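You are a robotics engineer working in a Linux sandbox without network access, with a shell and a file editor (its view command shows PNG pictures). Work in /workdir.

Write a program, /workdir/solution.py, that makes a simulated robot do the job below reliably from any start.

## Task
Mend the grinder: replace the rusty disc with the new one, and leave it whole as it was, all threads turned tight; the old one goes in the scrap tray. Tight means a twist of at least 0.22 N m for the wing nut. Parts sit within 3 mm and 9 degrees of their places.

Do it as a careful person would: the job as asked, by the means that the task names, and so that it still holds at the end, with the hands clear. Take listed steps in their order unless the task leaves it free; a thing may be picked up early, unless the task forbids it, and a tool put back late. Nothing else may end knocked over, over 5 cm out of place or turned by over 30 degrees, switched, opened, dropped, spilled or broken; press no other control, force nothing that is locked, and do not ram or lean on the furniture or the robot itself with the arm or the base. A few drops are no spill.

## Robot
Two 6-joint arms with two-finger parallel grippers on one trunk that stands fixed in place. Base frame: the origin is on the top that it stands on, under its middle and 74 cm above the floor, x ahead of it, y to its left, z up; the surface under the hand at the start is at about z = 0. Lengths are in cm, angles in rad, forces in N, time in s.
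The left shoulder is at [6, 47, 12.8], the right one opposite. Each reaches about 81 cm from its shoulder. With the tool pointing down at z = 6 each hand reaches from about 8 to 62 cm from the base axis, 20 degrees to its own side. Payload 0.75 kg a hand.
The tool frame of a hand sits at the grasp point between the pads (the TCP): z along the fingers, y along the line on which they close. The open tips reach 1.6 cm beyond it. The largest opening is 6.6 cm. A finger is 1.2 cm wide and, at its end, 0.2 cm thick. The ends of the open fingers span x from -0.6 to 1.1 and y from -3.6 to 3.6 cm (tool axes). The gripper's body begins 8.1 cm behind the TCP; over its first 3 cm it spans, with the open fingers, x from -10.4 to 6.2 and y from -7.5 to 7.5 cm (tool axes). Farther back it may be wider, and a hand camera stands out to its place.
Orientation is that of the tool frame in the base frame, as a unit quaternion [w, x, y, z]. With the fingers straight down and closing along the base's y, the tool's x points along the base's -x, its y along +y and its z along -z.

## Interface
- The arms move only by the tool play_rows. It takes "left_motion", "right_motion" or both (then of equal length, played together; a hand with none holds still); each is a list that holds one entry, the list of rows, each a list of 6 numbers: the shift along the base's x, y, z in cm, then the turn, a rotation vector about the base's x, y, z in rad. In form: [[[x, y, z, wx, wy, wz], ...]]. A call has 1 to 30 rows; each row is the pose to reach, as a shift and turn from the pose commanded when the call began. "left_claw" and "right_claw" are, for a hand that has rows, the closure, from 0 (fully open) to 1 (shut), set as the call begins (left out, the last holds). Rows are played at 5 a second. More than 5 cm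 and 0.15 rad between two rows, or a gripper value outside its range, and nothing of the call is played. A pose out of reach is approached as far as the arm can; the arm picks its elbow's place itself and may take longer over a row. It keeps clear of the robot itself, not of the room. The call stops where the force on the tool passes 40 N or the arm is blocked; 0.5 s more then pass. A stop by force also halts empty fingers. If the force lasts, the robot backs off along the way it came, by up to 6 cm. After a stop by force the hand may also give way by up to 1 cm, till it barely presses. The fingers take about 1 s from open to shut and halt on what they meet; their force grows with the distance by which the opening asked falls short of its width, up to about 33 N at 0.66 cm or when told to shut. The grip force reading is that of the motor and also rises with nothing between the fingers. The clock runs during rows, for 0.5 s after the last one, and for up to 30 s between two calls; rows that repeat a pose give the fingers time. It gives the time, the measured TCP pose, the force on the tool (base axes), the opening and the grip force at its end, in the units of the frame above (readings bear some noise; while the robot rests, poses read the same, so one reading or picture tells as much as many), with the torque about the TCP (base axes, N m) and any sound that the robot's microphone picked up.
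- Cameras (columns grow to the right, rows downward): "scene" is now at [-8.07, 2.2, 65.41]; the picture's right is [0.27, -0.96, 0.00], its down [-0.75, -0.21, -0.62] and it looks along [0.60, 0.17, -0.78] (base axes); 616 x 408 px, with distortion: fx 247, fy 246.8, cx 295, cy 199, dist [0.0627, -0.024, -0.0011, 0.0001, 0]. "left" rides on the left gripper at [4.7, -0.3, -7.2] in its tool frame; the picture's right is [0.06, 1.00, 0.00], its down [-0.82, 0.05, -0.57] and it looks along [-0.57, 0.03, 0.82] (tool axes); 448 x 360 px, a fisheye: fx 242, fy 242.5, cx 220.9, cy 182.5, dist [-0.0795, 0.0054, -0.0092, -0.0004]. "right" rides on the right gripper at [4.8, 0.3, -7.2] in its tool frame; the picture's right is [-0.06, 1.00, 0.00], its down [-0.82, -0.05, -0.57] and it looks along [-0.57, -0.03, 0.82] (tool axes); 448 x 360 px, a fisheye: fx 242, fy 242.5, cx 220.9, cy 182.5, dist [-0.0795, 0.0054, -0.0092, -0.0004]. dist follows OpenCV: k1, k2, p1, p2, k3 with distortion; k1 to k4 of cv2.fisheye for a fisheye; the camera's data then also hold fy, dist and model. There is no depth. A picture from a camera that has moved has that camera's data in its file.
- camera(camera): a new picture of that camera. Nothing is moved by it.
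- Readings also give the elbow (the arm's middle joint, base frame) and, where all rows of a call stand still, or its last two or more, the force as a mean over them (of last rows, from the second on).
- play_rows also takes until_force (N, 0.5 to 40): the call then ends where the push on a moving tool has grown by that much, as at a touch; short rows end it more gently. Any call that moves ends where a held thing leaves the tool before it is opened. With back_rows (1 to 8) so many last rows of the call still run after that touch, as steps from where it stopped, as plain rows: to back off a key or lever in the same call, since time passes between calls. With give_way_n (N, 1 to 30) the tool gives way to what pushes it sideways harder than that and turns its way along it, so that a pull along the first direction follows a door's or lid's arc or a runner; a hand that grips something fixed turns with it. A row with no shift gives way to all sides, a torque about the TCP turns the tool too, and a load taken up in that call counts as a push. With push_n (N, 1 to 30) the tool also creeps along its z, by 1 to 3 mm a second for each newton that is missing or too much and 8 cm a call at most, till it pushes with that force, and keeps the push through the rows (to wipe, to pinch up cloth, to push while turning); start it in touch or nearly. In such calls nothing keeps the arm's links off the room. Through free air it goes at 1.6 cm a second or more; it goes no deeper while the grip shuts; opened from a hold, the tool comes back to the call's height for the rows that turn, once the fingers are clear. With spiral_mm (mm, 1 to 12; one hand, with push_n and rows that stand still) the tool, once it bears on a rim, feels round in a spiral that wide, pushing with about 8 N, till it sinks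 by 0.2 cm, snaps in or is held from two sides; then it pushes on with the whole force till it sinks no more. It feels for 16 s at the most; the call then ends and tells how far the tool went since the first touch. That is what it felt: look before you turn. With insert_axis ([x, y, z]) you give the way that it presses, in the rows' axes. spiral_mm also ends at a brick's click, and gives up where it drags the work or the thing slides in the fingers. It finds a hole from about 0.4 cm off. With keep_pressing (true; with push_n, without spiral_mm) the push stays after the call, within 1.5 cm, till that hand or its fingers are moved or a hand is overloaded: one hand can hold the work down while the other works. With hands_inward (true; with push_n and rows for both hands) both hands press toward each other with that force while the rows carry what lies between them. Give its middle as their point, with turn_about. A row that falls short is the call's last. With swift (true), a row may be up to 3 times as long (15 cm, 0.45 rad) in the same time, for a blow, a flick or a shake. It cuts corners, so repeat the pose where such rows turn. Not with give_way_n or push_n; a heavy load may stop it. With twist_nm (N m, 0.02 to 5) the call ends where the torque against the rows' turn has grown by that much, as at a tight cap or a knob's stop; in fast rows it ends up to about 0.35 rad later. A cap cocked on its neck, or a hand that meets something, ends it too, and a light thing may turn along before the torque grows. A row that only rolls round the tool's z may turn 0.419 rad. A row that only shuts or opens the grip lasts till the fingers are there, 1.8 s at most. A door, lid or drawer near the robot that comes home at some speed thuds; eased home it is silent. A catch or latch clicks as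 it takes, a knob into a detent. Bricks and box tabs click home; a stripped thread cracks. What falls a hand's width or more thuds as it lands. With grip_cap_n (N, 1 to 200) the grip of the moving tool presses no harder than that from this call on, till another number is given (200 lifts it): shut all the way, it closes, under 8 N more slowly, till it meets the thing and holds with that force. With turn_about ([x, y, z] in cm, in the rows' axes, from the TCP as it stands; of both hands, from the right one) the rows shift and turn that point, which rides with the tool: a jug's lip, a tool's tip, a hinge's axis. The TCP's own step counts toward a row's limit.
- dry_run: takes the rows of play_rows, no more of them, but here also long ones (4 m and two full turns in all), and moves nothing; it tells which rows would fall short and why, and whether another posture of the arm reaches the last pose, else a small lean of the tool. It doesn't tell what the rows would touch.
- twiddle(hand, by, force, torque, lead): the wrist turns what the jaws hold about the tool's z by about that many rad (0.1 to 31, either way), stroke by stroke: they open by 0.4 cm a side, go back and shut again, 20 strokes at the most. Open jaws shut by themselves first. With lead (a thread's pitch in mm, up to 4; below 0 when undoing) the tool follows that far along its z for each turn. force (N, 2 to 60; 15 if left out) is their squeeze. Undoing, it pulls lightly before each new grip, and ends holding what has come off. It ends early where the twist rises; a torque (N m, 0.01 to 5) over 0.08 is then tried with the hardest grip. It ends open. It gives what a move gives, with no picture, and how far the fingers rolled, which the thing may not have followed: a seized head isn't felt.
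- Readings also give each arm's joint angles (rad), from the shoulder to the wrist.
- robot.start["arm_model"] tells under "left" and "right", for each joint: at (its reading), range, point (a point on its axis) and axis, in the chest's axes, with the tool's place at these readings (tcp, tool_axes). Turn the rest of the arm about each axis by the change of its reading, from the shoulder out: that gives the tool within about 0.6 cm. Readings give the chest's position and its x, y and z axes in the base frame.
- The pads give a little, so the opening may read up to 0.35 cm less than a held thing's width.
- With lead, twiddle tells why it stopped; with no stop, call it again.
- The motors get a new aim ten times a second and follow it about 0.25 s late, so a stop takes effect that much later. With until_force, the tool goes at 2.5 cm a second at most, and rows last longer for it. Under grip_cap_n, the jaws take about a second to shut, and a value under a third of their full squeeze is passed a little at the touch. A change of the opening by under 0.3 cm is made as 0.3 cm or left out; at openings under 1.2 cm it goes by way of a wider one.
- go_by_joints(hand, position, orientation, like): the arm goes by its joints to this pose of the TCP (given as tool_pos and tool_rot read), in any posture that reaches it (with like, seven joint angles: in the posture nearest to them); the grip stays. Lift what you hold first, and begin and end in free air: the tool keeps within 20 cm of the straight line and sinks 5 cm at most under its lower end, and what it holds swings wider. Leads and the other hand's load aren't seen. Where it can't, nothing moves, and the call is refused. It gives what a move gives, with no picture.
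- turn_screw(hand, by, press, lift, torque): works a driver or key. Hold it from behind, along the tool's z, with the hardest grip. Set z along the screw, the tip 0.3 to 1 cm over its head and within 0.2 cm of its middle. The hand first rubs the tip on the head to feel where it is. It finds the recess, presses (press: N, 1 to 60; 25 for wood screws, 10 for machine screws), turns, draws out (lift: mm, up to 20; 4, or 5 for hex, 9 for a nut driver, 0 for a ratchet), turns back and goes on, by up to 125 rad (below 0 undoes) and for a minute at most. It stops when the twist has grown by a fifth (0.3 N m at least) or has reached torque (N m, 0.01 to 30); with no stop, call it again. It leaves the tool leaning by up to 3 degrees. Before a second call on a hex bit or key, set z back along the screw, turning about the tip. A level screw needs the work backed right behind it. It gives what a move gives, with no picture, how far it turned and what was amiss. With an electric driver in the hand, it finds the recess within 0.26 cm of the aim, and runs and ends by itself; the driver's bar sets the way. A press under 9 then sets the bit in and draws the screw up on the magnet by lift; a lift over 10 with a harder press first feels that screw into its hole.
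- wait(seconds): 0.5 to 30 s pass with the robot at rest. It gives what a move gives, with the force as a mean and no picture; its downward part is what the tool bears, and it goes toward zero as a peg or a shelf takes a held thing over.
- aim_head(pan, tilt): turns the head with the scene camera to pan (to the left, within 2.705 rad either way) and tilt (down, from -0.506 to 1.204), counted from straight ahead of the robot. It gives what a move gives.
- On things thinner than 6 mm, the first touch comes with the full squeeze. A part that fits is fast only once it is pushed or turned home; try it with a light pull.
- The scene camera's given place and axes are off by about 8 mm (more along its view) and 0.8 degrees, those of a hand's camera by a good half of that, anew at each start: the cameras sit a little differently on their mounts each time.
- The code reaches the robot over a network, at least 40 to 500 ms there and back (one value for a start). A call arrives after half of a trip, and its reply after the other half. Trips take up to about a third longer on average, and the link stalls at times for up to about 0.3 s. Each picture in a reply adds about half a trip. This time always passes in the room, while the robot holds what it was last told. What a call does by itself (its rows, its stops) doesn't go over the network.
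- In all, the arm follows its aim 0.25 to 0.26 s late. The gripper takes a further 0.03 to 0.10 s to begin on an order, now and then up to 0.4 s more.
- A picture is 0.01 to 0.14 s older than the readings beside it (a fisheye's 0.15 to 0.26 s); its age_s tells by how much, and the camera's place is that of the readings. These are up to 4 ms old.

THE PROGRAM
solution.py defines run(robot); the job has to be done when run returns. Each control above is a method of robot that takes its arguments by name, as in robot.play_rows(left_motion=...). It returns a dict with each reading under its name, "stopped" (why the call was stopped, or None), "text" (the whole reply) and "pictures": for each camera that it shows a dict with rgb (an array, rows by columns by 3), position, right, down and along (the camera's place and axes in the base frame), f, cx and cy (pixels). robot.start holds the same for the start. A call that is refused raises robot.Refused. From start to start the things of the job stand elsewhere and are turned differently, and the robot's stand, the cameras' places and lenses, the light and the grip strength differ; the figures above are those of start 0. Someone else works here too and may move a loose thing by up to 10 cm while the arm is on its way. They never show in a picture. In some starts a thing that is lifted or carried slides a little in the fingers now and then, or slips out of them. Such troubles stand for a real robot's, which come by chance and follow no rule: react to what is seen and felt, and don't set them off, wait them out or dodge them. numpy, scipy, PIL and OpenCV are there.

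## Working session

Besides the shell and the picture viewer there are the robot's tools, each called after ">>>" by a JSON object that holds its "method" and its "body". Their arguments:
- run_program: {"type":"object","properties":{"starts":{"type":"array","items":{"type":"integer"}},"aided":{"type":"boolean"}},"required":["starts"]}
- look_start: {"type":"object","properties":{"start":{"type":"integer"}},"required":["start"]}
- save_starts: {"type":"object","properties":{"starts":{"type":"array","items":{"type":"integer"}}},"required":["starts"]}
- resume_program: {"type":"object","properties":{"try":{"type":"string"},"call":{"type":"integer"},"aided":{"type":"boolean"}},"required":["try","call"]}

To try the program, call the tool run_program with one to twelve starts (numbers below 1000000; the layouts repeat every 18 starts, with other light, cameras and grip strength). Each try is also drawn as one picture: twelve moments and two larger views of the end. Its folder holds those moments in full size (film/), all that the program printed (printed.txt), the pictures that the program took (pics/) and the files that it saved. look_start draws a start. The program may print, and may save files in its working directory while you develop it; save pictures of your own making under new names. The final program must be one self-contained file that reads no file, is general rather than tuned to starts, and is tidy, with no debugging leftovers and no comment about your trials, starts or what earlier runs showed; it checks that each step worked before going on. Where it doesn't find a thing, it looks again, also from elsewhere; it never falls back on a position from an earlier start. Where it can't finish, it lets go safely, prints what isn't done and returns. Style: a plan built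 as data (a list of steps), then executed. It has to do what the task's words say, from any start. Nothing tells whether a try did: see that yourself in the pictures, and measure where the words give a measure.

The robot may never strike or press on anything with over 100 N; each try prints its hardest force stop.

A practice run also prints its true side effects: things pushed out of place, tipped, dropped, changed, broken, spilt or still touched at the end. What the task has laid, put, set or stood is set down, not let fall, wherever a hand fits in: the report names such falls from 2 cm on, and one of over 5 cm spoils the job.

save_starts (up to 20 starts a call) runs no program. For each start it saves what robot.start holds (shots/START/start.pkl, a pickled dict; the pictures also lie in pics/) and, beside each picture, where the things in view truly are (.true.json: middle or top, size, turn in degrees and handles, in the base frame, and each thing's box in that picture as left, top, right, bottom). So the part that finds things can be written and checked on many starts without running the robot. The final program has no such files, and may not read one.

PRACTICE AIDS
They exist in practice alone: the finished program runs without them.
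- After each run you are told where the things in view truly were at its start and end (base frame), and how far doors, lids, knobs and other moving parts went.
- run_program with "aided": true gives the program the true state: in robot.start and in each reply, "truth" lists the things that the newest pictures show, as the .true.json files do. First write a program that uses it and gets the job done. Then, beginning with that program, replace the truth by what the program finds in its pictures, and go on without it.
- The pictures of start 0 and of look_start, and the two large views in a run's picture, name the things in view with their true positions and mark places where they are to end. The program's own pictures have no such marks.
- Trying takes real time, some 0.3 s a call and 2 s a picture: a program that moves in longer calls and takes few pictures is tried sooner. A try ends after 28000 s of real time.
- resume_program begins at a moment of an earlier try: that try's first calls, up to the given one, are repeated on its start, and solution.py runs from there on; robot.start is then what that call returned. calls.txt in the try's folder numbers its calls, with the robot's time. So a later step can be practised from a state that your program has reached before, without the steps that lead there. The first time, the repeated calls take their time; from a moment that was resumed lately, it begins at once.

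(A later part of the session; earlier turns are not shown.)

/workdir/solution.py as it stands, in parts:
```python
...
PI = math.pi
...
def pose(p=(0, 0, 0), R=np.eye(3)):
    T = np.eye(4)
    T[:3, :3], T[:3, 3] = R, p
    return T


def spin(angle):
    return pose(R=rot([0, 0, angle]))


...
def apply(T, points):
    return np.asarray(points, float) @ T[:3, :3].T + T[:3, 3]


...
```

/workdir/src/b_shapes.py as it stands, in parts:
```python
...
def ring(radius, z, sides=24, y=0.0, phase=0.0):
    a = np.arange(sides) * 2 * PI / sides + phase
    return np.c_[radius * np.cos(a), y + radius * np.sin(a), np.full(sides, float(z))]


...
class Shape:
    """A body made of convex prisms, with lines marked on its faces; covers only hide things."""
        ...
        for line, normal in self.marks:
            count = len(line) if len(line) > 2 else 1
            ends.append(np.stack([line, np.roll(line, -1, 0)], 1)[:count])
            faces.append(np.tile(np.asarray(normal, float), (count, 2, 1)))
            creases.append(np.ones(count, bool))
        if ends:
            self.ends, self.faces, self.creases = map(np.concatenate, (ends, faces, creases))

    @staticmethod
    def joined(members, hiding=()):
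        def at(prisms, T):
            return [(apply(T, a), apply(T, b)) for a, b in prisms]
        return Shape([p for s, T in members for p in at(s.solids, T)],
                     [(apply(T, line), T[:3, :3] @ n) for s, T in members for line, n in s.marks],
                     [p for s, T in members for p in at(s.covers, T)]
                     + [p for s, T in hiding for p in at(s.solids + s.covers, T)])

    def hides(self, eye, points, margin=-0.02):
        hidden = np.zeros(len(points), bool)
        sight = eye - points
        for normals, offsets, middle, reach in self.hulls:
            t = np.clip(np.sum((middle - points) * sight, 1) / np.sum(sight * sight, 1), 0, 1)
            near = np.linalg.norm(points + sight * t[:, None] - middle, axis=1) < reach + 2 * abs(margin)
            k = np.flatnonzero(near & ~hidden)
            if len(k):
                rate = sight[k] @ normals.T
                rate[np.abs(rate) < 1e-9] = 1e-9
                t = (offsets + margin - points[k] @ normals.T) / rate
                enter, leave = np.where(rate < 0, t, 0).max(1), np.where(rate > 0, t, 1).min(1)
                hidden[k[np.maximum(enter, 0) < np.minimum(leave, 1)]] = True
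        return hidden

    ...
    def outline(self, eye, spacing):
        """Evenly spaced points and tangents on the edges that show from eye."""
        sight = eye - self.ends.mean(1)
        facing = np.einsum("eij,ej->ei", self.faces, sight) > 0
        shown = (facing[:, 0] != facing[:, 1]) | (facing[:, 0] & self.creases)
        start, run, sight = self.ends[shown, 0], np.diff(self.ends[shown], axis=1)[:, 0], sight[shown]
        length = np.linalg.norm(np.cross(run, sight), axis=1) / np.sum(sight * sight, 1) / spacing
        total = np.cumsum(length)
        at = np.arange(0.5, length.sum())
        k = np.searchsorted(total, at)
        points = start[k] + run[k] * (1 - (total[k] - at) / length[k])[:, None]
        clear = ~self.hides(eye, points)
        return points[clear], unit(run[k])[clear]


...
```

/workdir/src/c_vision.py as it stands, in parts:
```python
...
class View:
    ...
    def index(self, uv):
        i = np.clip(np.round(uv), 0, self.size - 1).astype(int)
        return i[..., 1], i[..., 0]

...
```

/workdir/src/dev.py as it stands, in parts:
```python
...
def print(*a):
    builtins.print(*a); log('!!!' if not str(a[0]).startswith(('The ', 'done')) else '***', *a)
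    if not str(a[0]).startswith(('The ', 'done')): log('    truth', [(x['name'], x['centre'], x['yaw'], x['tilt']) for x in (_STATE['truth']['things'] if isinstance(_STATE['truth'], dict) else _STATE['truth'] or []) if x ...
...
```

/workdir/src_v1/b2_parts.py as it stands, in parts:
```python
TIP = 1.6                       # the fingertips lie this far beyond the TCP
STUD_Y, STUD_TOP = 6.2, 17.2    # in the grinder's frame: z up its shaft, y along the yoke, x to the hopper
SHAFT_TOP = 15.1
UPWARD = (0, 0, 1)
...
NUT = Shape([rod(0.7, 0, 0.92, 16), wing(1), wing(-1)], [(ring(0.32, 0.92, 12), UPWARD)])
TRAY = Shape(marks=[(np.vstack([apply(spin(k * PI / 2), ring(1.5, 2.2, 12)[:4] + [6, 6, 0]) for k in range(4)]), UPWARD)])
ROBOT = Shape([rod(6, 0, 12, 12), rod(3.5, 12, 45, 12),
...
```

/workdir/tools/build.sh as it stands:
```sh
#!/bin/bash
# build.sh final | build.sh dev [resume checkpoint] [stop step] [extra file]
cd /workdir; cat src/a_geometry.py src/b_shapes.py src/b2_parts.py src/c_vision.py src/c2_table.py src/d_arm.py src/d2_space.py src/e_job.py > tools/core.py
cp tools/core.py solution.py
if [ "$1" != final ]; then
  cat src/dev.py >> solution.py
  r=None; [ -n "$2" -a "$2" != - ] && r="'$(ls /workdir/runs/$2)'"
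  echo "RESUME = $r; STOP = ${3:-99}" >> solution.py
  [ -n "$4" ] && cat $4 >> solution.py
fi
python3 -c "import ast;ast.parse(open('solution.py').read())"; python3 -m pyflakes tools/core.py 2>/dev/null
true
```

```bash
cd /workdir && sed -n 401,800p src/e_job.py
```

```text
    def reach_for(self, part, yaw):
        """Brings the open jaws round a part on the grinder."""
        arm = self.use(part.side)

        def goal(height):
            return tool_for(self.seat(part, height), part.grasp, yaw, part.period)
        arm.grip(part.opening)
        self.belief.unsettle(0.15)
        self.travel(arm, goal(3))
        view = arm.look()
        self.check_grinder(view)
        if part.threaded:
            self.check_wings(part, view)
        arm.move(goal(1.2), 0.15, 1)
        self.check_grinder(arm.look())
        arm.move(goal(0), 0.12, 0.5)
        return arm

    def check_wings(self, part, view):
        """Notes how a nut stands on its stud, or that it is not there."""
        fit = part.best_fit(view, self.seat(part), spread(0.08, 0.08, 0.2, 0.02, 0.02, 0.15))
        if not fit.is_good():
            part.seated, part.rise = False, 0.0
            part.place = self.seat(part, part.rest)
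            raise Trouble(f"the {part.name} is not on its stud")
        part.seat = part.seat @ spin(heading(inv(self.seat(part)) @ view.T @ fit.T))

    def pinch(self, arm, part, span=None):
        if abs(arm.grip(0) - (span or part.width)) > 0.45:
            raise Trouble(f"the jaws did not close on the {part.name}")

    def take(self, arm, part, place, span=None):
        """Shuts the jaws on a part at a place and lifts it straight up; a makeshift grip has its own span."""
        self.pinch(arm, part, span)
        hold = inv(arm.tool()) @ place
        if span is None:
            hold[1, 3] = 0
        part.arm, part.seen = arm, inv(arm.camera_mount()) @ hold
        part.span, part.askew = span or part.width, span is not None
        part.seated, part.rise, part.place = False, 0.0, None
        if arm.glide(up(1 if span else part.entry + 1.2) @ arm.tool(), 0.4, free=False, until_force=18)["stopped"]:
            raise Trouble(f"the {part.name} did not come up: {self.link.last['stopped']}")

    def choose_grip(self, arms, part, place):
        """The first grip for which there is room: the arm, its pose, the opening and, if makeshift, the span."""
        grips = [(grip, part.opening, None) for grip in part.proper_grips(place)]
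        grips += [(grip, span + 1.8, span) for grip, span in part.makeshift_grips(place)]
        for arm in arms:
            spaces = {opening: self.space(arm, opening, part) for opening in {entry[1] for entry in grips}}
            for grip, opening, span in grips:
                if spaces[opening].lets_pass([up(3) @ grip, grip]):
                    return arm, grip, opening, span
        self.push_out(arms, part, place)
        raise Trouble(f"the jaws could not get round the {part.name} where it lay")

    def push_out(self, arms, part, place):
        """Pushes a part out of a nook with the shut jaws, as far to the grinder's side as there is room for."""
        points, others = apply(up(0.4) @ place, part.shape.points()), self.obstacles(part)
        ways = [way for way in ring(1, 0, 12) if all(others.clearance(points + step * way) > 0 for step in (1, 3, 5))]
        ways.sort(key=lambda way: -abs(apply(inv(self.grinder()), place[:3, 3] + 3 * way)[1]))
        for way, space in itertools.product(ways, [self.space(arm, 0.1, part) for arm in arms]):
            for T in part.pushes(place, way):
                if space.lets_pass([up(2.5) @ T, T, pose(6 * way) @ T]):
                    arm = self.use(space.arm.side)
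                    arm.grip(0)
                    self.travel(arm, up(2.5) @ T, 0.15)
                    for goal in (T, pose(6 * way) @ T):
                        arm.glide(goal, 0.4, free=False, until_force=12)
                    part.place = pose(5 * way) @ part.place
                    return

    def pick_up(self, part):
        arms = [self.arms[part.side], self.arms[OTHER[part.side]]]
        self.find(part, arms)
        first = self.belief.place("thing")
        arm, grip, opening, span = self.choose_grip(arms, part, first)

        def goal(height):
            followed = self.belief.place("thing") @ inv(first) @ grip
            if span:
                followed = pose(apply(followed, PAD) - apply(grip, PAD)) @ grip
            return up(height) @ followed
        self.use(arm.side).grip(opening)
        self.travel(arm, goal(3))
        for height, within in ((1.2, 0.15), (0, 0.1)):
            if not self.belief.sight(self.look_about(arm), "thing", part.shape, part.spacing, part.least):
                raise Trouble(f"the {part.name} is no longer where it was")
            arm.move(goal(height), within, 0.5, until_force=20)
        self.take(arm, part, self.belief.place("thing"), span)

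    def regrip(self, arm, part, back):
        """Opens the jaws round a nut, winds the wrist back well over the yoke, and comes down to the nut again."""
        def goal(height):
            return tool_for(self.seat(part, height), part.grasp, heading(arm.tool()))
        arm.grip(part.opening)
        arm.move(goal(max(0.5 - part.rise, 0)), 0.25, 0.5)
        if arm.roll(back, twist_nm=0.25):
            raise Trouble(f"the open jaws met something by the {part.name}")
        arm.move(goal(0), 0.14, 0.5, (0.7, 0.7, 1, 3, 3, 0))

    def unscrew(self, part):
        arm = self.reach_for(part, heading(self.grinder()) - PI / 2)
        if arm.wound() + PI > WRIST:
            self.regrip(arm, part, -PI)
        for _ in range(24):
            self.pinch(arm, part)
            if arm.roll(PI, twist_nm=0.55):
                raise Trouble(f"the {part.name} does not turn")
            part.rise = min(part.rise + PITCH / 2, THREAD)
            if part.rise > THREAD - 0.01 and arm.comes_free():
                self.take(arm, part, arm.tool() @ part.grasp @ spin(-LAG))
                return
            self.regrip(arm, part, -PI)
        raise Trouble(f"the {part.name} does not come off")

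    # ------------------------------------------------------------ putting down

    def bare_spots(self, part, room, sign):
        """Points on one side of the grinder with bare table enough for a part, the near and roomy ones first."""
        room, points = self.without_parts(room), GRID[::4, ::4].reshape(-1, 2)
        if part.shape is YOKE:
            room = cv2.erode(room, np.ones((round(13 / CELL), 1), np.uint8))
        room, away = room[::4, ::4].ravel() - 3 * (part.shape is DISC), points - self.grinder()[:2, 3]
        order = np.argsort(np.linalg.norm(away, axis=1) - 4 * np.minimum(room, 5))
        return points[order[((room > 2.5) & (away[:, 1] * sign > 0) & (points[:, 0] > 8) & (away[:, 0] < 14))[order]]]

    def free_spot(self, arm, part):
        """A bare spot where the hand can set the part down and take it up again, with a lean if it is toppled.

        If the arm now hides them all, the first picture of the table has to do."""
        sign, needs, yaws = (-arm.sign, any, YAWS) if part.is_astray() else (arm.sign, all, (0, 0.5, -0.5))
        upright, leaning = [(yaw, 0) for yaw in yaws], [(0, -0.8), (PI, -0.8)]
        wishes = [upright + leaning] * (lean(part.hold()) < 2.4 and not part.is_astray()) + [upright]
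        rooms, space = (np.minimum(self.room, room_on_table(self.overview())), self.room), self.space(arm, part.opening)
        for stances, room in itertools.product(wishes, rooms):
            for point in self.bare_spots(part, room, sign):
                if needs(space.admits(hand((*point, 2.4), *stance), 1) for stance in stances):
                    return pose((*point, 0))
        raise Trouble(f"there is no room to lay the {part.name} down")

    def let_go(self, part):
        """Takes the weight off the hand, opens the jaws and draws back; gives a picture from there."""
        arm, place = part.arm, part.carried()
        arm.bear(0)
        arm.grip(part.span + 1.2 if part.askew else part.opening)
        part.comes_to_lie(place)
        arm.move(arm.tool() @ up(-3.5), speed=1)
        return arm.look()

    def set_down(self, part, spot):
        """Rests the part on a spot, as near upright as its hold allows, and sees that it lies upright."""
        arm = part.arm
        for _ in range(3):
            hold, space = part.hold(), self.space(arm, part.span + 1.2)
            rest = next((T for T in part.settings(spot) if space.admits(T @ inv(hold))), None)
            if rest is None:
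                raise Trouble(f"the hand has no room to set the {part.name} down")
            self.travel(arm, up(2) @ rest @ inv(hold))
            self.look(arm)
            if matches(hold, part.hold(), 0.8, 0.8, 0.1):
                break
        if not arm.glide(up(-3.5) @ arm.tool(), 0.25, free=False, until_force=5)["stopped"]:
            raise Trouble(f"the {part.name} did not meet the level it was to rest on")
        view = self.let_go(part)
        part.place = levelled(part.place, spot[2, 3])
        fit = search(view, part.shape, inv(view.T) @ part.place, part.flat, part.spacing)
        if not (fit.is_good(part.least) and matches(part.place, view.T @ fit.T, 1.5, 0.8, 0.12)):
            raise Trouble(f"the {part.name} does not lie as it was put")
        part.place = levelled(view.T @ fit.T, spot[2, 3])

    def lay_aside(self, name):
        part = self.parts[name]
        self.set_down(part, self.free_spot(self.grab(part), part))

    def scrap(self, name):
        part = self.parts[name]
        self.find(self.tray, [self.fetch(part)])
        self.set_down(part, levelled(self.tray.place, 0.4))

    def check_scrap(self, name):
        """Makes sure that the part lies in the tray: from afar, and from near if that leaves a doubt."""
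        part, arm = self.parts[name], self.arms[self.parts[name].side]
        if part.arm is None:
            self.withdraw()
            view = self.overview()
            if any(apart(A, B) < 2.5 for A in patches(view, *part.patch) for B in patches(view, *self.tray.patch)):
                return
            self.find(self.tray, [arm])
            self.find(part, [arm])
        if part.arm or apart(part.place, self.tray.place) > 3:
            self.scrap(name)
            raise Trouble(f"the {part.name} had to be put in the tray again")

    # ------------------------------------------------------------ putting back

    def bring_over(self, part, yaw, period):
        """Lines the part up over its shaft or stud and eases it on, with a new aim whenever it catches."""
        arm = part.arm
        weights = (1, 1, 0.2, 2.5, 2.5, STUD_Y if part.shape is YOKE else 1)

        def goal(height, aside=(0, 0)):
            return pose((*aside, 0)) @ tool_for(self.seat(part, height), part.hold(), yaw, period)

        def line_up(height, within, aside=(0, 0)):
            self.check_grinder(self.look(arm))
            if part.askew:
                raise Trouble(f"the {part.name} has shifted in the jaws")
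            arm.move(goal(part.entry + height, aside), speed=0.5)
            arm.move(goal(part.entry + height, aside), within, 0.5, weights)

        def sinks_to(height, aside):
            if arm.glide(goal(height, aside), 0.2, free=False)["stopped"]:
                raise Trouble(f"the {part.name} was stopped on its way down: {self.link.last['stopped']}")
            return (inv(self.seat(part)) @ part.carried())[2, 3] < max(height + 0.55, part.rest + 0.35)
        self.belief.unsettle(0.15)
        self.travel(arm, goal(part.entry + 2.5))
        line_up(1.0, 0.2)
        for aside in itertools.islice(part.pecks, len(PECKS)):
            line_up(0.4, 0.06, aside)
            heights = *np.arange(part.entry - 0.9, part.rest - 0.2, -1), part.rest - 0.5
            if all(sinks_to(height, aside) for height in heights):
                self.check_grinder(self.look(arm))
                if matches(self.seat(part, part.rest), part.carried(), 0.25, 0.27, 0.09):
                    return
            arm.glide(up(self.seat(part, part.entry + 1)[2, 3] - part.carried()[2, 3]) @ arm.tool(), 0.4, free=False)
            self.belief.unsettle(0.1)
        raise Trouble(f"the {part.name} does not go down on to its seat")

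    def sits_right(self, part, view):
        """Whether the picture shows the part on its seat."""
        others = [(other.shape, up(other.rise) @ other.seat) for other in self.parts.values()
                  if other.seated and other is not part]
        view.hiding.append((Shape.joined([(FRAME, pose())] + others), inv(view.T) @ self.grinder() @ up(-0.15)))
        seat = inv(view.T) @ self.seat(part)
        fit = search(view, part.shape, seat, spread(0.2, 0.2, 0.4, 0.05, 0.05, 0.08), part.spacing)
        return fit.is_good() and matches(seat, fit.T, 0.25, 0.3, 0.08)

    def fit(self, name):
        part = self.parts[name]
        arm = self.fetch(part)
        self.bring_over(part, self.side_on(arm), part.period)
        view = self.let_go(part)
        view.hiding.append((part.shape, inv(view.T) @ part.place))
        self.check_grinder(view)
        view.hiding.pop()
        if not self.sits_right(part, view):
            raise Trouble(f"the {part.name} does not sit right")
        part.seated, part.place = True, None

    def start_thread(self, part):
        """Sets the nut on its stud with the wrist wound up, gives it nearly a turn and tries it with a pull."""
        arm = self.fetch(part)
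        facing_ahead = arm.posture(tool_for(self.seat(part, 2), part.hold(), 0))
        if facing_ahead is None:
            raise Trouble(f"the {arm.side} hand cannot reach the stud of the {part.name}")
        self.bring_over(part, WRIST - arm.sign * facing_ahead[5], 0)
        arm.bear(0.25)
        arm.roll(-WRIST - arm.wound(), twist_nm=0.2)
        if part.has_slipped() or arm.comes_free():
            raise Trouble(f"the {part.name} did not take the thread")
        part.arm, part.seated, part.rise = None, True, THREAD - PITCH
        self.regrip(arm, part, PI - LAG)
        return arm

    def tighten(self, arm, part):
        """Turns a snug nut on in small steps; gives the twist that the last two of them reached."""
        twists = [0.0, 0.0]
        while min(twists[-2:]) < TIGHT and arm.wound() > -WRIST:
            arm.roll(-0.05)
            if abs(arm.reading("opening") - part.width) > 0.45:
                raise Trouble(f"the jaws slipped off the {part.name}")
            twists.append(arm.reading("ft_torque")[2])
        return min(twists[-2:])

    def screw_on(self, name):
        part, twist = self.parts[name], 0.0
        arm = self.reach_for(part, heading(self.grinder()) + PI / 2) if part.seated else self.start_thread(part)
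        for _ in range(24):
            self.pinch(arm, part)
            if twist > 0.15 or arm.roll(-WRIST - arm.wound(), twist_nm=0.15):
                twist = self.tighten(arm, part)
                if twist >= TIGHT:
                    break
            part.rise = max(part.rise - PITCH / 2, 0)
            self.regrip(arm, part, PI)
        else:
            raise Trouble(f"the {part.name} does not come tight")
        part.rise = 0.0
        arm.grip(part.opening)
        arm.move(up(3.5) @ arm.tool(), speed=1)
        view = arm.look()
        self.check_grinder(view)
        self.check_wings(part, view)
        if not self.sits_right(part, view):
            self.unscrew(part)
            raise Trouble(f"the {part.name} was tight but not down on the yoke")
        print(f"The {part.name} is tight at {twist:.2f} N m.")

    # ------------------------------------------------------------ after a mishap

    def recover(self):
        """Notes what has left the hand, frees the jaws of what is not to be held, and draws the hand up."""
        for side in sorted(self.out):
            arm, part = self.arms[side], self.load_of(self.arms[side])
            if part:
                arm.grip(0)
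                if part.has_slipped():
                    below, seat = levelled(part.carried(), 0), self.seat(part, part.rest)
                    part.comes_to_lie(seat if apart(below, seat) < 3 else below)
            empty = self.load_of(arm) is None
            if empty and arm.reading("finger_force") > 5:
                arm.grip(arm.reading("opening") + 1.5)
            if arm.tool()[2, 3] < CRUISE - 1:
                arm.move(arm.within_reach(arm.tool() @ up(-min(4, CRUISE - arm.tool()[2, 3]))), speed=0.6)
            if empty:
                arm.grip(5)
        self.belief.unsettle(0.3)
        if self.grinder_lost:
            self.find_grinder()

    def empty_hands(self):
        self.grinder_lost = False
        self.recover()
        for part in self.parts.values():
            if part.arm:
                self.lay_aside(part.name)


PLAN = [("find_grinder",), ("calibrate", "left"), ("calibrate", "right"),
        ("lay_aside", "right nut"), ("lay_aside", "left nut"), ("lay_aside", "red yoke"), ("lay_aside", "brass collar"),
        ("scrap", "rusty disc"),
        ("fit", "new disc"), ("fit", "brass collar"), ("fit", "red yoke"),
        ("screw_on", "left nut"), ("screw_on", "right nut"),
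        ("check_scrap", "rusty disc"), ("withdraw",)]
GIVING_UP = [("empty_hands",), ("withdraw",)]
ATTEMPTS = 10


def carry_out(job, step):
    action, *arguments = step
    for attempt in range(ATTEMPTS):
        try:
            if attempt:
                job.recover()
            getattr(job, action)(*arguments)
            return True
        except (Trouble, ValueError) as trouble:
            print(f"{' '.join(step)}: {trouble}")
    return False


def run(robot):
    job = Job(robot)
    for done, step in enumerate(PLAN):
        if not carry_out(job, step):
            for last_step in GIVING_UP:
                carry_out(job, last_step)
            print("Not done:", "; ".join(" ".join(rest) for rest in PLAN[done:]))
            return
    print("The grinder is mended.")
```

```bash
cd /workdir && cp -r src keep/src_v5 && tools/build.sh final && cat > tools/lint.py <<'E'
import ast, re, sys, builtins
src=open('/workdir/solution.py').read()
t=ast.parse(src)
loads={}
for n in ast.walk(t):
    if isinstance(n,ast.Name) and isinstance(n.ctx,ast.Load): loads[n.id]=loads.get(n.id,0)+1
    if isinstance(n,ast.Attribute) and isinstance(n.ctx,ast.Load): loads[n.attr]=loads.get(n.attr,0)+1
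    if isinstance(n,ast.Constant) and isinstance(n.value,str): loads[n.value]=loads.get(n.value,0)+1
top=set()
for n in t.body:
    if isinstance(n,(ast.FunctionDef,ast.ClassDef)): top.add(n.name)
    elif isinstance(n,ast.Assign):
        for x in ast.walk(n):
            if isinstance(x,ast.Name) and isinstance(x.ctx,ast.Store): top.add(x.id)
    elif isinstance(n,(ast.Import,ast.ImportFrom)):
        for a in n.names: top.add(a.asname or a.name)
print('unused top',[k for k in top if k not in loads])
for n in ast.walk(t):
    if isinstance(n,ast.FunctionDef):
        if n.name not in loads and not n.name.startswith('__'): print('unused def',n.name)
        st={x.id for x in ast.walk(n) if isinstance(x,ast.Name) and isinstance(x.ctx,ast.Store)}
        args={a.arg for x in ast.walk(n) if isinstance(x,ast.arguments) for a in x.args+x.kwonlyargs+[y for y in (x.vararg,x.kwarg) if y]}
        ld={x.id for x in ast.walk(n) if isinstance(x,ast.Name) and isinstance(x.ctx,ast.Load)}
        inner={x.name for x in ast.walk(n) if isinstance(x,ast.FunctionDef)}|{h.name for h in ast.walk(n) if isinstance(h,ast.ExceptHandler) and h.name}
        u=(st|args)-ld-{'_','self'}
        if u: print('unused local',n.name,u)
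        s=(st|args)&(top|set(dir(builtins)))-{'_'}
        if s: print('shadow',n.name,n.lineno,s)
    if isinstance(n,ast.Attribute) and isinstance(n.ctx,ast.Store) and n.attr not in loads: print('unused attr',n.attr)
for i,l in enumerate(src.split('\n')):
    if len(l)>120: print('long',i+1,len(l))
print(len(src.split('\n')),'lines')
E
python3 tools/lint.py; grep -n "joined(" solution.py; grep -n "hiding" src/dev.py
```

```text
unused top []
shadow pose 23 {'p'}
shadow carry 73 {'y'}
shadow ring 123 {'y'}
shadow rod 128 {'y'}
shadow level_rod 132 {'p'}
shadow fingers 227 {'y'}
shadow post 252 {'y'}
shadow rib 256 {'face'}
shadow edge_rates 401 {'X', 'k'}
shadow refine 408 {'reach'}
shadow search 429 {'X', 'Z', 'y'}
shadow overhead 477 {'X'}
shadow blobs 489 {'k'}
shadow patches 497 {'y'}
shadow room_on_table 517 {'reach'}
shadow hand_points 889 {'face', 'k'}
shadow hand 972 {'p'}
shadow all_parts 1094 {'y'}
shadow __init__ 143 {'reach', 'k'}
shadow joined 171 {'p'}
shadow hides 179 {'reach', 'k'}
shadow clearance 194 {'reach'}
shadow outline 212 {'k', 'run'}
shadow __init__ 291 {'k'}
shadow project 310 {'X', 'k', 'y'}
shadow shows 330 {'X'}
shadow outline 338 {'X'}
shadow edges_across 347 {'reach'}
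shadow scores 442 {'X', 'Z'}
shadow near 523 {'reach'}
shadow __init__ 623 {'k'}
shadow read_pose 643 {'y'}
shadow sweep 698 {'p'}
shadow allows 707 {'y'}
shadow makeshift_grips 1064 {'y'}
shadow find_grinder 1195 {'y'}
shadow calibrate 1212 {'y'}
shadow leads 1282 {'y'}
shadow at 231 {'y'}
long 277 122
1715 lines
171:    def joined(members, hiding=()):
1128:        return Shape.joined([(FRAME, pose())] + seated)
1131:        return Shape.joined([(self.grinder_shape(), self.grinder())])
1137:        return Shape.joined([(shape, pose()) for shape in (self.body(), ROBOT, self.leaflets)] + lying)
1587:        view.hiding.append((Shape.joined([(FRAME, pose())] + others), inv(view.T) @ self.grinder() @ up(-0.15)))
51:    _EV.append(dict(kind='fit', n=_STATE['pic'], name=_name(shape), T=f.T, guess=guess, cov=cov, score=f.score, camT=view.T, shape=(shape.solids, shape.marks, shape.covers), hiding=[((s.solids, s.marks, s.covers), T) for s, T in view.hiding]))
```

```bash
cd /workdir && python3 - <<'E'
import re
p='src/c_vision.py'; s=open(p).read()
s=re.sub(r'\bX\b','local',s)
s=re.sub(r'\bZ\b','draws',s)
open(p,'w').write(s)
p='src/c2_table.py'; s=open(p).read()
s=re.sub(r'\bX\b','local',s)
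open(p,'w').write(s)
p='src/b_shapes.py'; s=open(p).read()
old=s[s.index('    @staticmethod\n    def joined'):s.index('    def hides(')]
new='''    @staticmethod
    def joined(members):
        """One shape of several, each at its pose."""
        return Shape([(apply(T, a), apply(T, b)) for shape, T in members for a, b in shape.solids],
                     [(apply(T, line), T[:3, :3] @ normal) for shape, T in members for line, normal in shape.marks])

'''
s=s.replace(old,new)
s=s.replace('start, run, sight =','start, edge, sight =').replace('np.cross(run, sight)','np.cross(edge, sight)').replace('run[k]','edge[k]')
s=s.rstrip('\n')+'\n'
open(p,'w').write(s)
p='src/b2_parts.py'; s=open(p).read()
s=s.replace('''TRAY = Shape(marks=[(np.vstack([apply(spin(k * PI / 2), ring(1.5, 2.2, 12)[:4] + [6, 6, 0]) for k in range(4)]), UPWARD)])''',
'''TRAY_RIM = np.vstack([apply(spin(k * PI / 2), ring(1.5, 2.2, 12)[:4] + [6, 6, 0]) for k in range(4)])
TRAY = Shape(marks=[(TRAY_RIM, UPWARD)])''')
s=s.replace('TIP = 1.6 ','\n\nTIP = 1.6 ',1)
open(p,'w').write(s)
E
tools/build.sh final; python3 tools/lint.py | grep -v "^shadow"; grep -n "covers" solution.py; sed -n 222,250p solution.py; grep -n "draws\|local" src/c_vision.py src/c2_table.py
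```

```text
unused top ['run']
unused def run
1715 lines
141:    """A body made of convex prisms, with lines marked on its faces; covers only hide things."""
143:    def __init__(self, solids=(), marks=(), covers=()):
144:        self.solids, self.marks, self.covers = list(solids), list(marks), list(covers)
146:        for k, (a, b) in enumerate(self.solids + self.covers):
226:    marks, covers = [], []
236:        covers.append((tip, root))
237:        covers.append(tuple(at((2.3, 1.0, z), (2.3, 6, z), (0, 6, z), (0, 1.0, z)) for z in (-3.3, -6)))
238:    return Shape(marks=marks), Shape(covers=covers)
849:        view.finger_marks, covers = fingers(max(self.reading("opening"), 0))
850:        view.hiding = [(covers, inv(self.camera_mount()))]
858:        covers, view.hiding = view.hiding[0][0], []
862:        view.T, view.hiding = view.place(self.belief.x), [(covers, model(self.belief.x))]


def fingers(opening):
    """The two fingers in the tool frame; their free edges are the marks."""
    marks, covers = [], []
    for side in (1, -1):
        def at(*points):
            return np.array([[x, side * (opening / 2 + y), z] for x, y, z in points])
        for line in (((0.62, 0, TIP), (0.03, 0, TIP)),
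                     ((0.857, 0.271, 1.4), (1.543, 1.747, -2.0)),
                     ((-0.240, 0.023, 1.4), (-1.549, 0.388, -2.2))):
            marks.append((at(*line), (0, 0, -1)))
        tip = at((0.78, 0.03, TIP), (0.78, 0.15, TIP), (-0.13, 0.15, TIP), (-0.13, 0.03, TIP))
        root = at((2.15, 0.7, -5.4), (2.15, 3.15, -5.4), (-2.65, 3.15, -5.4), (-2.65, 0.78, -5.4))
        covers.append((tip, root))
        covers.append(tuple(at((2.3, 1.0, z), (2.3, 6, z), (0, 6, z), (0, 1.0, z)) for z in (-3.3, -6)))
    return Shape(marks=marks), Shape(covers=covers)


TIP = 1.6                       # the fingertips lie this far beyond the TCP
STUD_Y, STUD_TOP = 6.2, 17.2    # in the grinder's frame: z up its shaft, y along the yoke, x to the hopper
SHAFT_TOP = 15.1
UPWARD = (0, 0, 1)


def square(half, z):
    return ring(half * math.sqrt(2), z, 4, phase=PI / 4)


src/c_vision.py:31:    def project(self, local):
src/c_vision.py:34:            r = np.hypot(local[..., 0], local[..., 1]) + 1e-12
src/c_vision.py:35:            t = np.arctan2(r, local[..., 2])
src/c_vision.py:37:            m = local[..., :2] * (t * (1 + s * (k[0] + s * (k[1] + s * (k[2] + s * k[3])))) / r)[..., None]
src/c_vision.py:39:            x, y = local[..., 0] / local[..., 2], local[..., 1] / local[..., 2]
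src/c_vision.py:51:    def shows(self, local):
src/c_vision.py:53:        shown = self.valid[self.index(self.project(local))] & (local[:, 2] > 0.3 * np.linalg.norm(local, axis=1))
src/c_vision.py:56:            shown[shown] = ~shape.hides(back[:3, 3], apply(back, local[shown]), 0.1)
src/c_vision.py:62:        local = apply(T, points)
src/c_vision.py:63:        uv = self.project(local)
src/c_vision.py:64:        along = unit(self.project(local + 0.01 * tangents @ T[:3, :3].T) - uv)
src/c_vision.py:65:        shown = self.shows(local)
src/c_vision.py:123:    local = apply(T, points)
src/c_vision.py:124:    uv = view.project(local)
src/c_vision.py:125:    g = np.stack([np.sum((view.project(local + 0.01 * T[:3, k]) - uv) * normals, 1) * 100 for k in range(3)], 1)
src/c_vision.py:163:    def scores(draws, maps):
src/c_vision.py:164:        steps = draws @ root.T
src/c_vision.py:165:        local = apply(guess, points @ rot(steps[:, 3:]).transpose(0, 2, 1) + steps[:, None, :3])
src/c_vision.py:166:        return maps[(bins, *view.index(view.project(local)))].mean(1) - 0.002 * np.sum(draws * draws, 1)
src/c_vision.py:169:    draws = rng.normal(size=(tries, 6))
src/c_vision.py:170:    draws = np.vstack([np.zeros(6), draws[np.argsort(-scores(draws, coarse))[:31]]])
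src/c_vision.py:173:        brood = draws[:, None] + rng.normal(size=(len(draws), 20, 6)) @ jitter.T
src/c_vision.py:174:        brood[:, 0] = draws
src/c_vision.py:175:        score = scores(brood.reshape(-1, 6), maps).reshape(len(draws), -1)
src/c_vision.py:176:        draws = brood[np.arange(len(draws)), score.argmax(1)]
src/c_vision.py:178:    for z in draws[np.argsort(-score.max(1))]:
src/c2_table.py:23:    local = apply(inv(view.T) @ up(height), np.pad(GRID, ((0, 0), (0, 0), (0, 1))))
src/c2_table.py:24:    cells = cv2.remap(tints, view.project(local).astype(np.float32), None, cv2.INTER_LINEAR)
src/c2_table.py:25:    cells[~view.shows(local.reshape(-1, 3)).reshape(local.shape[:2])] = np.nan
```

```bash
cd /workdir && cp solution.py keep/v5_final.py && rm -rf keep/src_v5 && cp -r src keep/src_v5 && grep -n -i "open(\|pickle\|truth\|/workdir" solution.py
```

```text
(no output)
```

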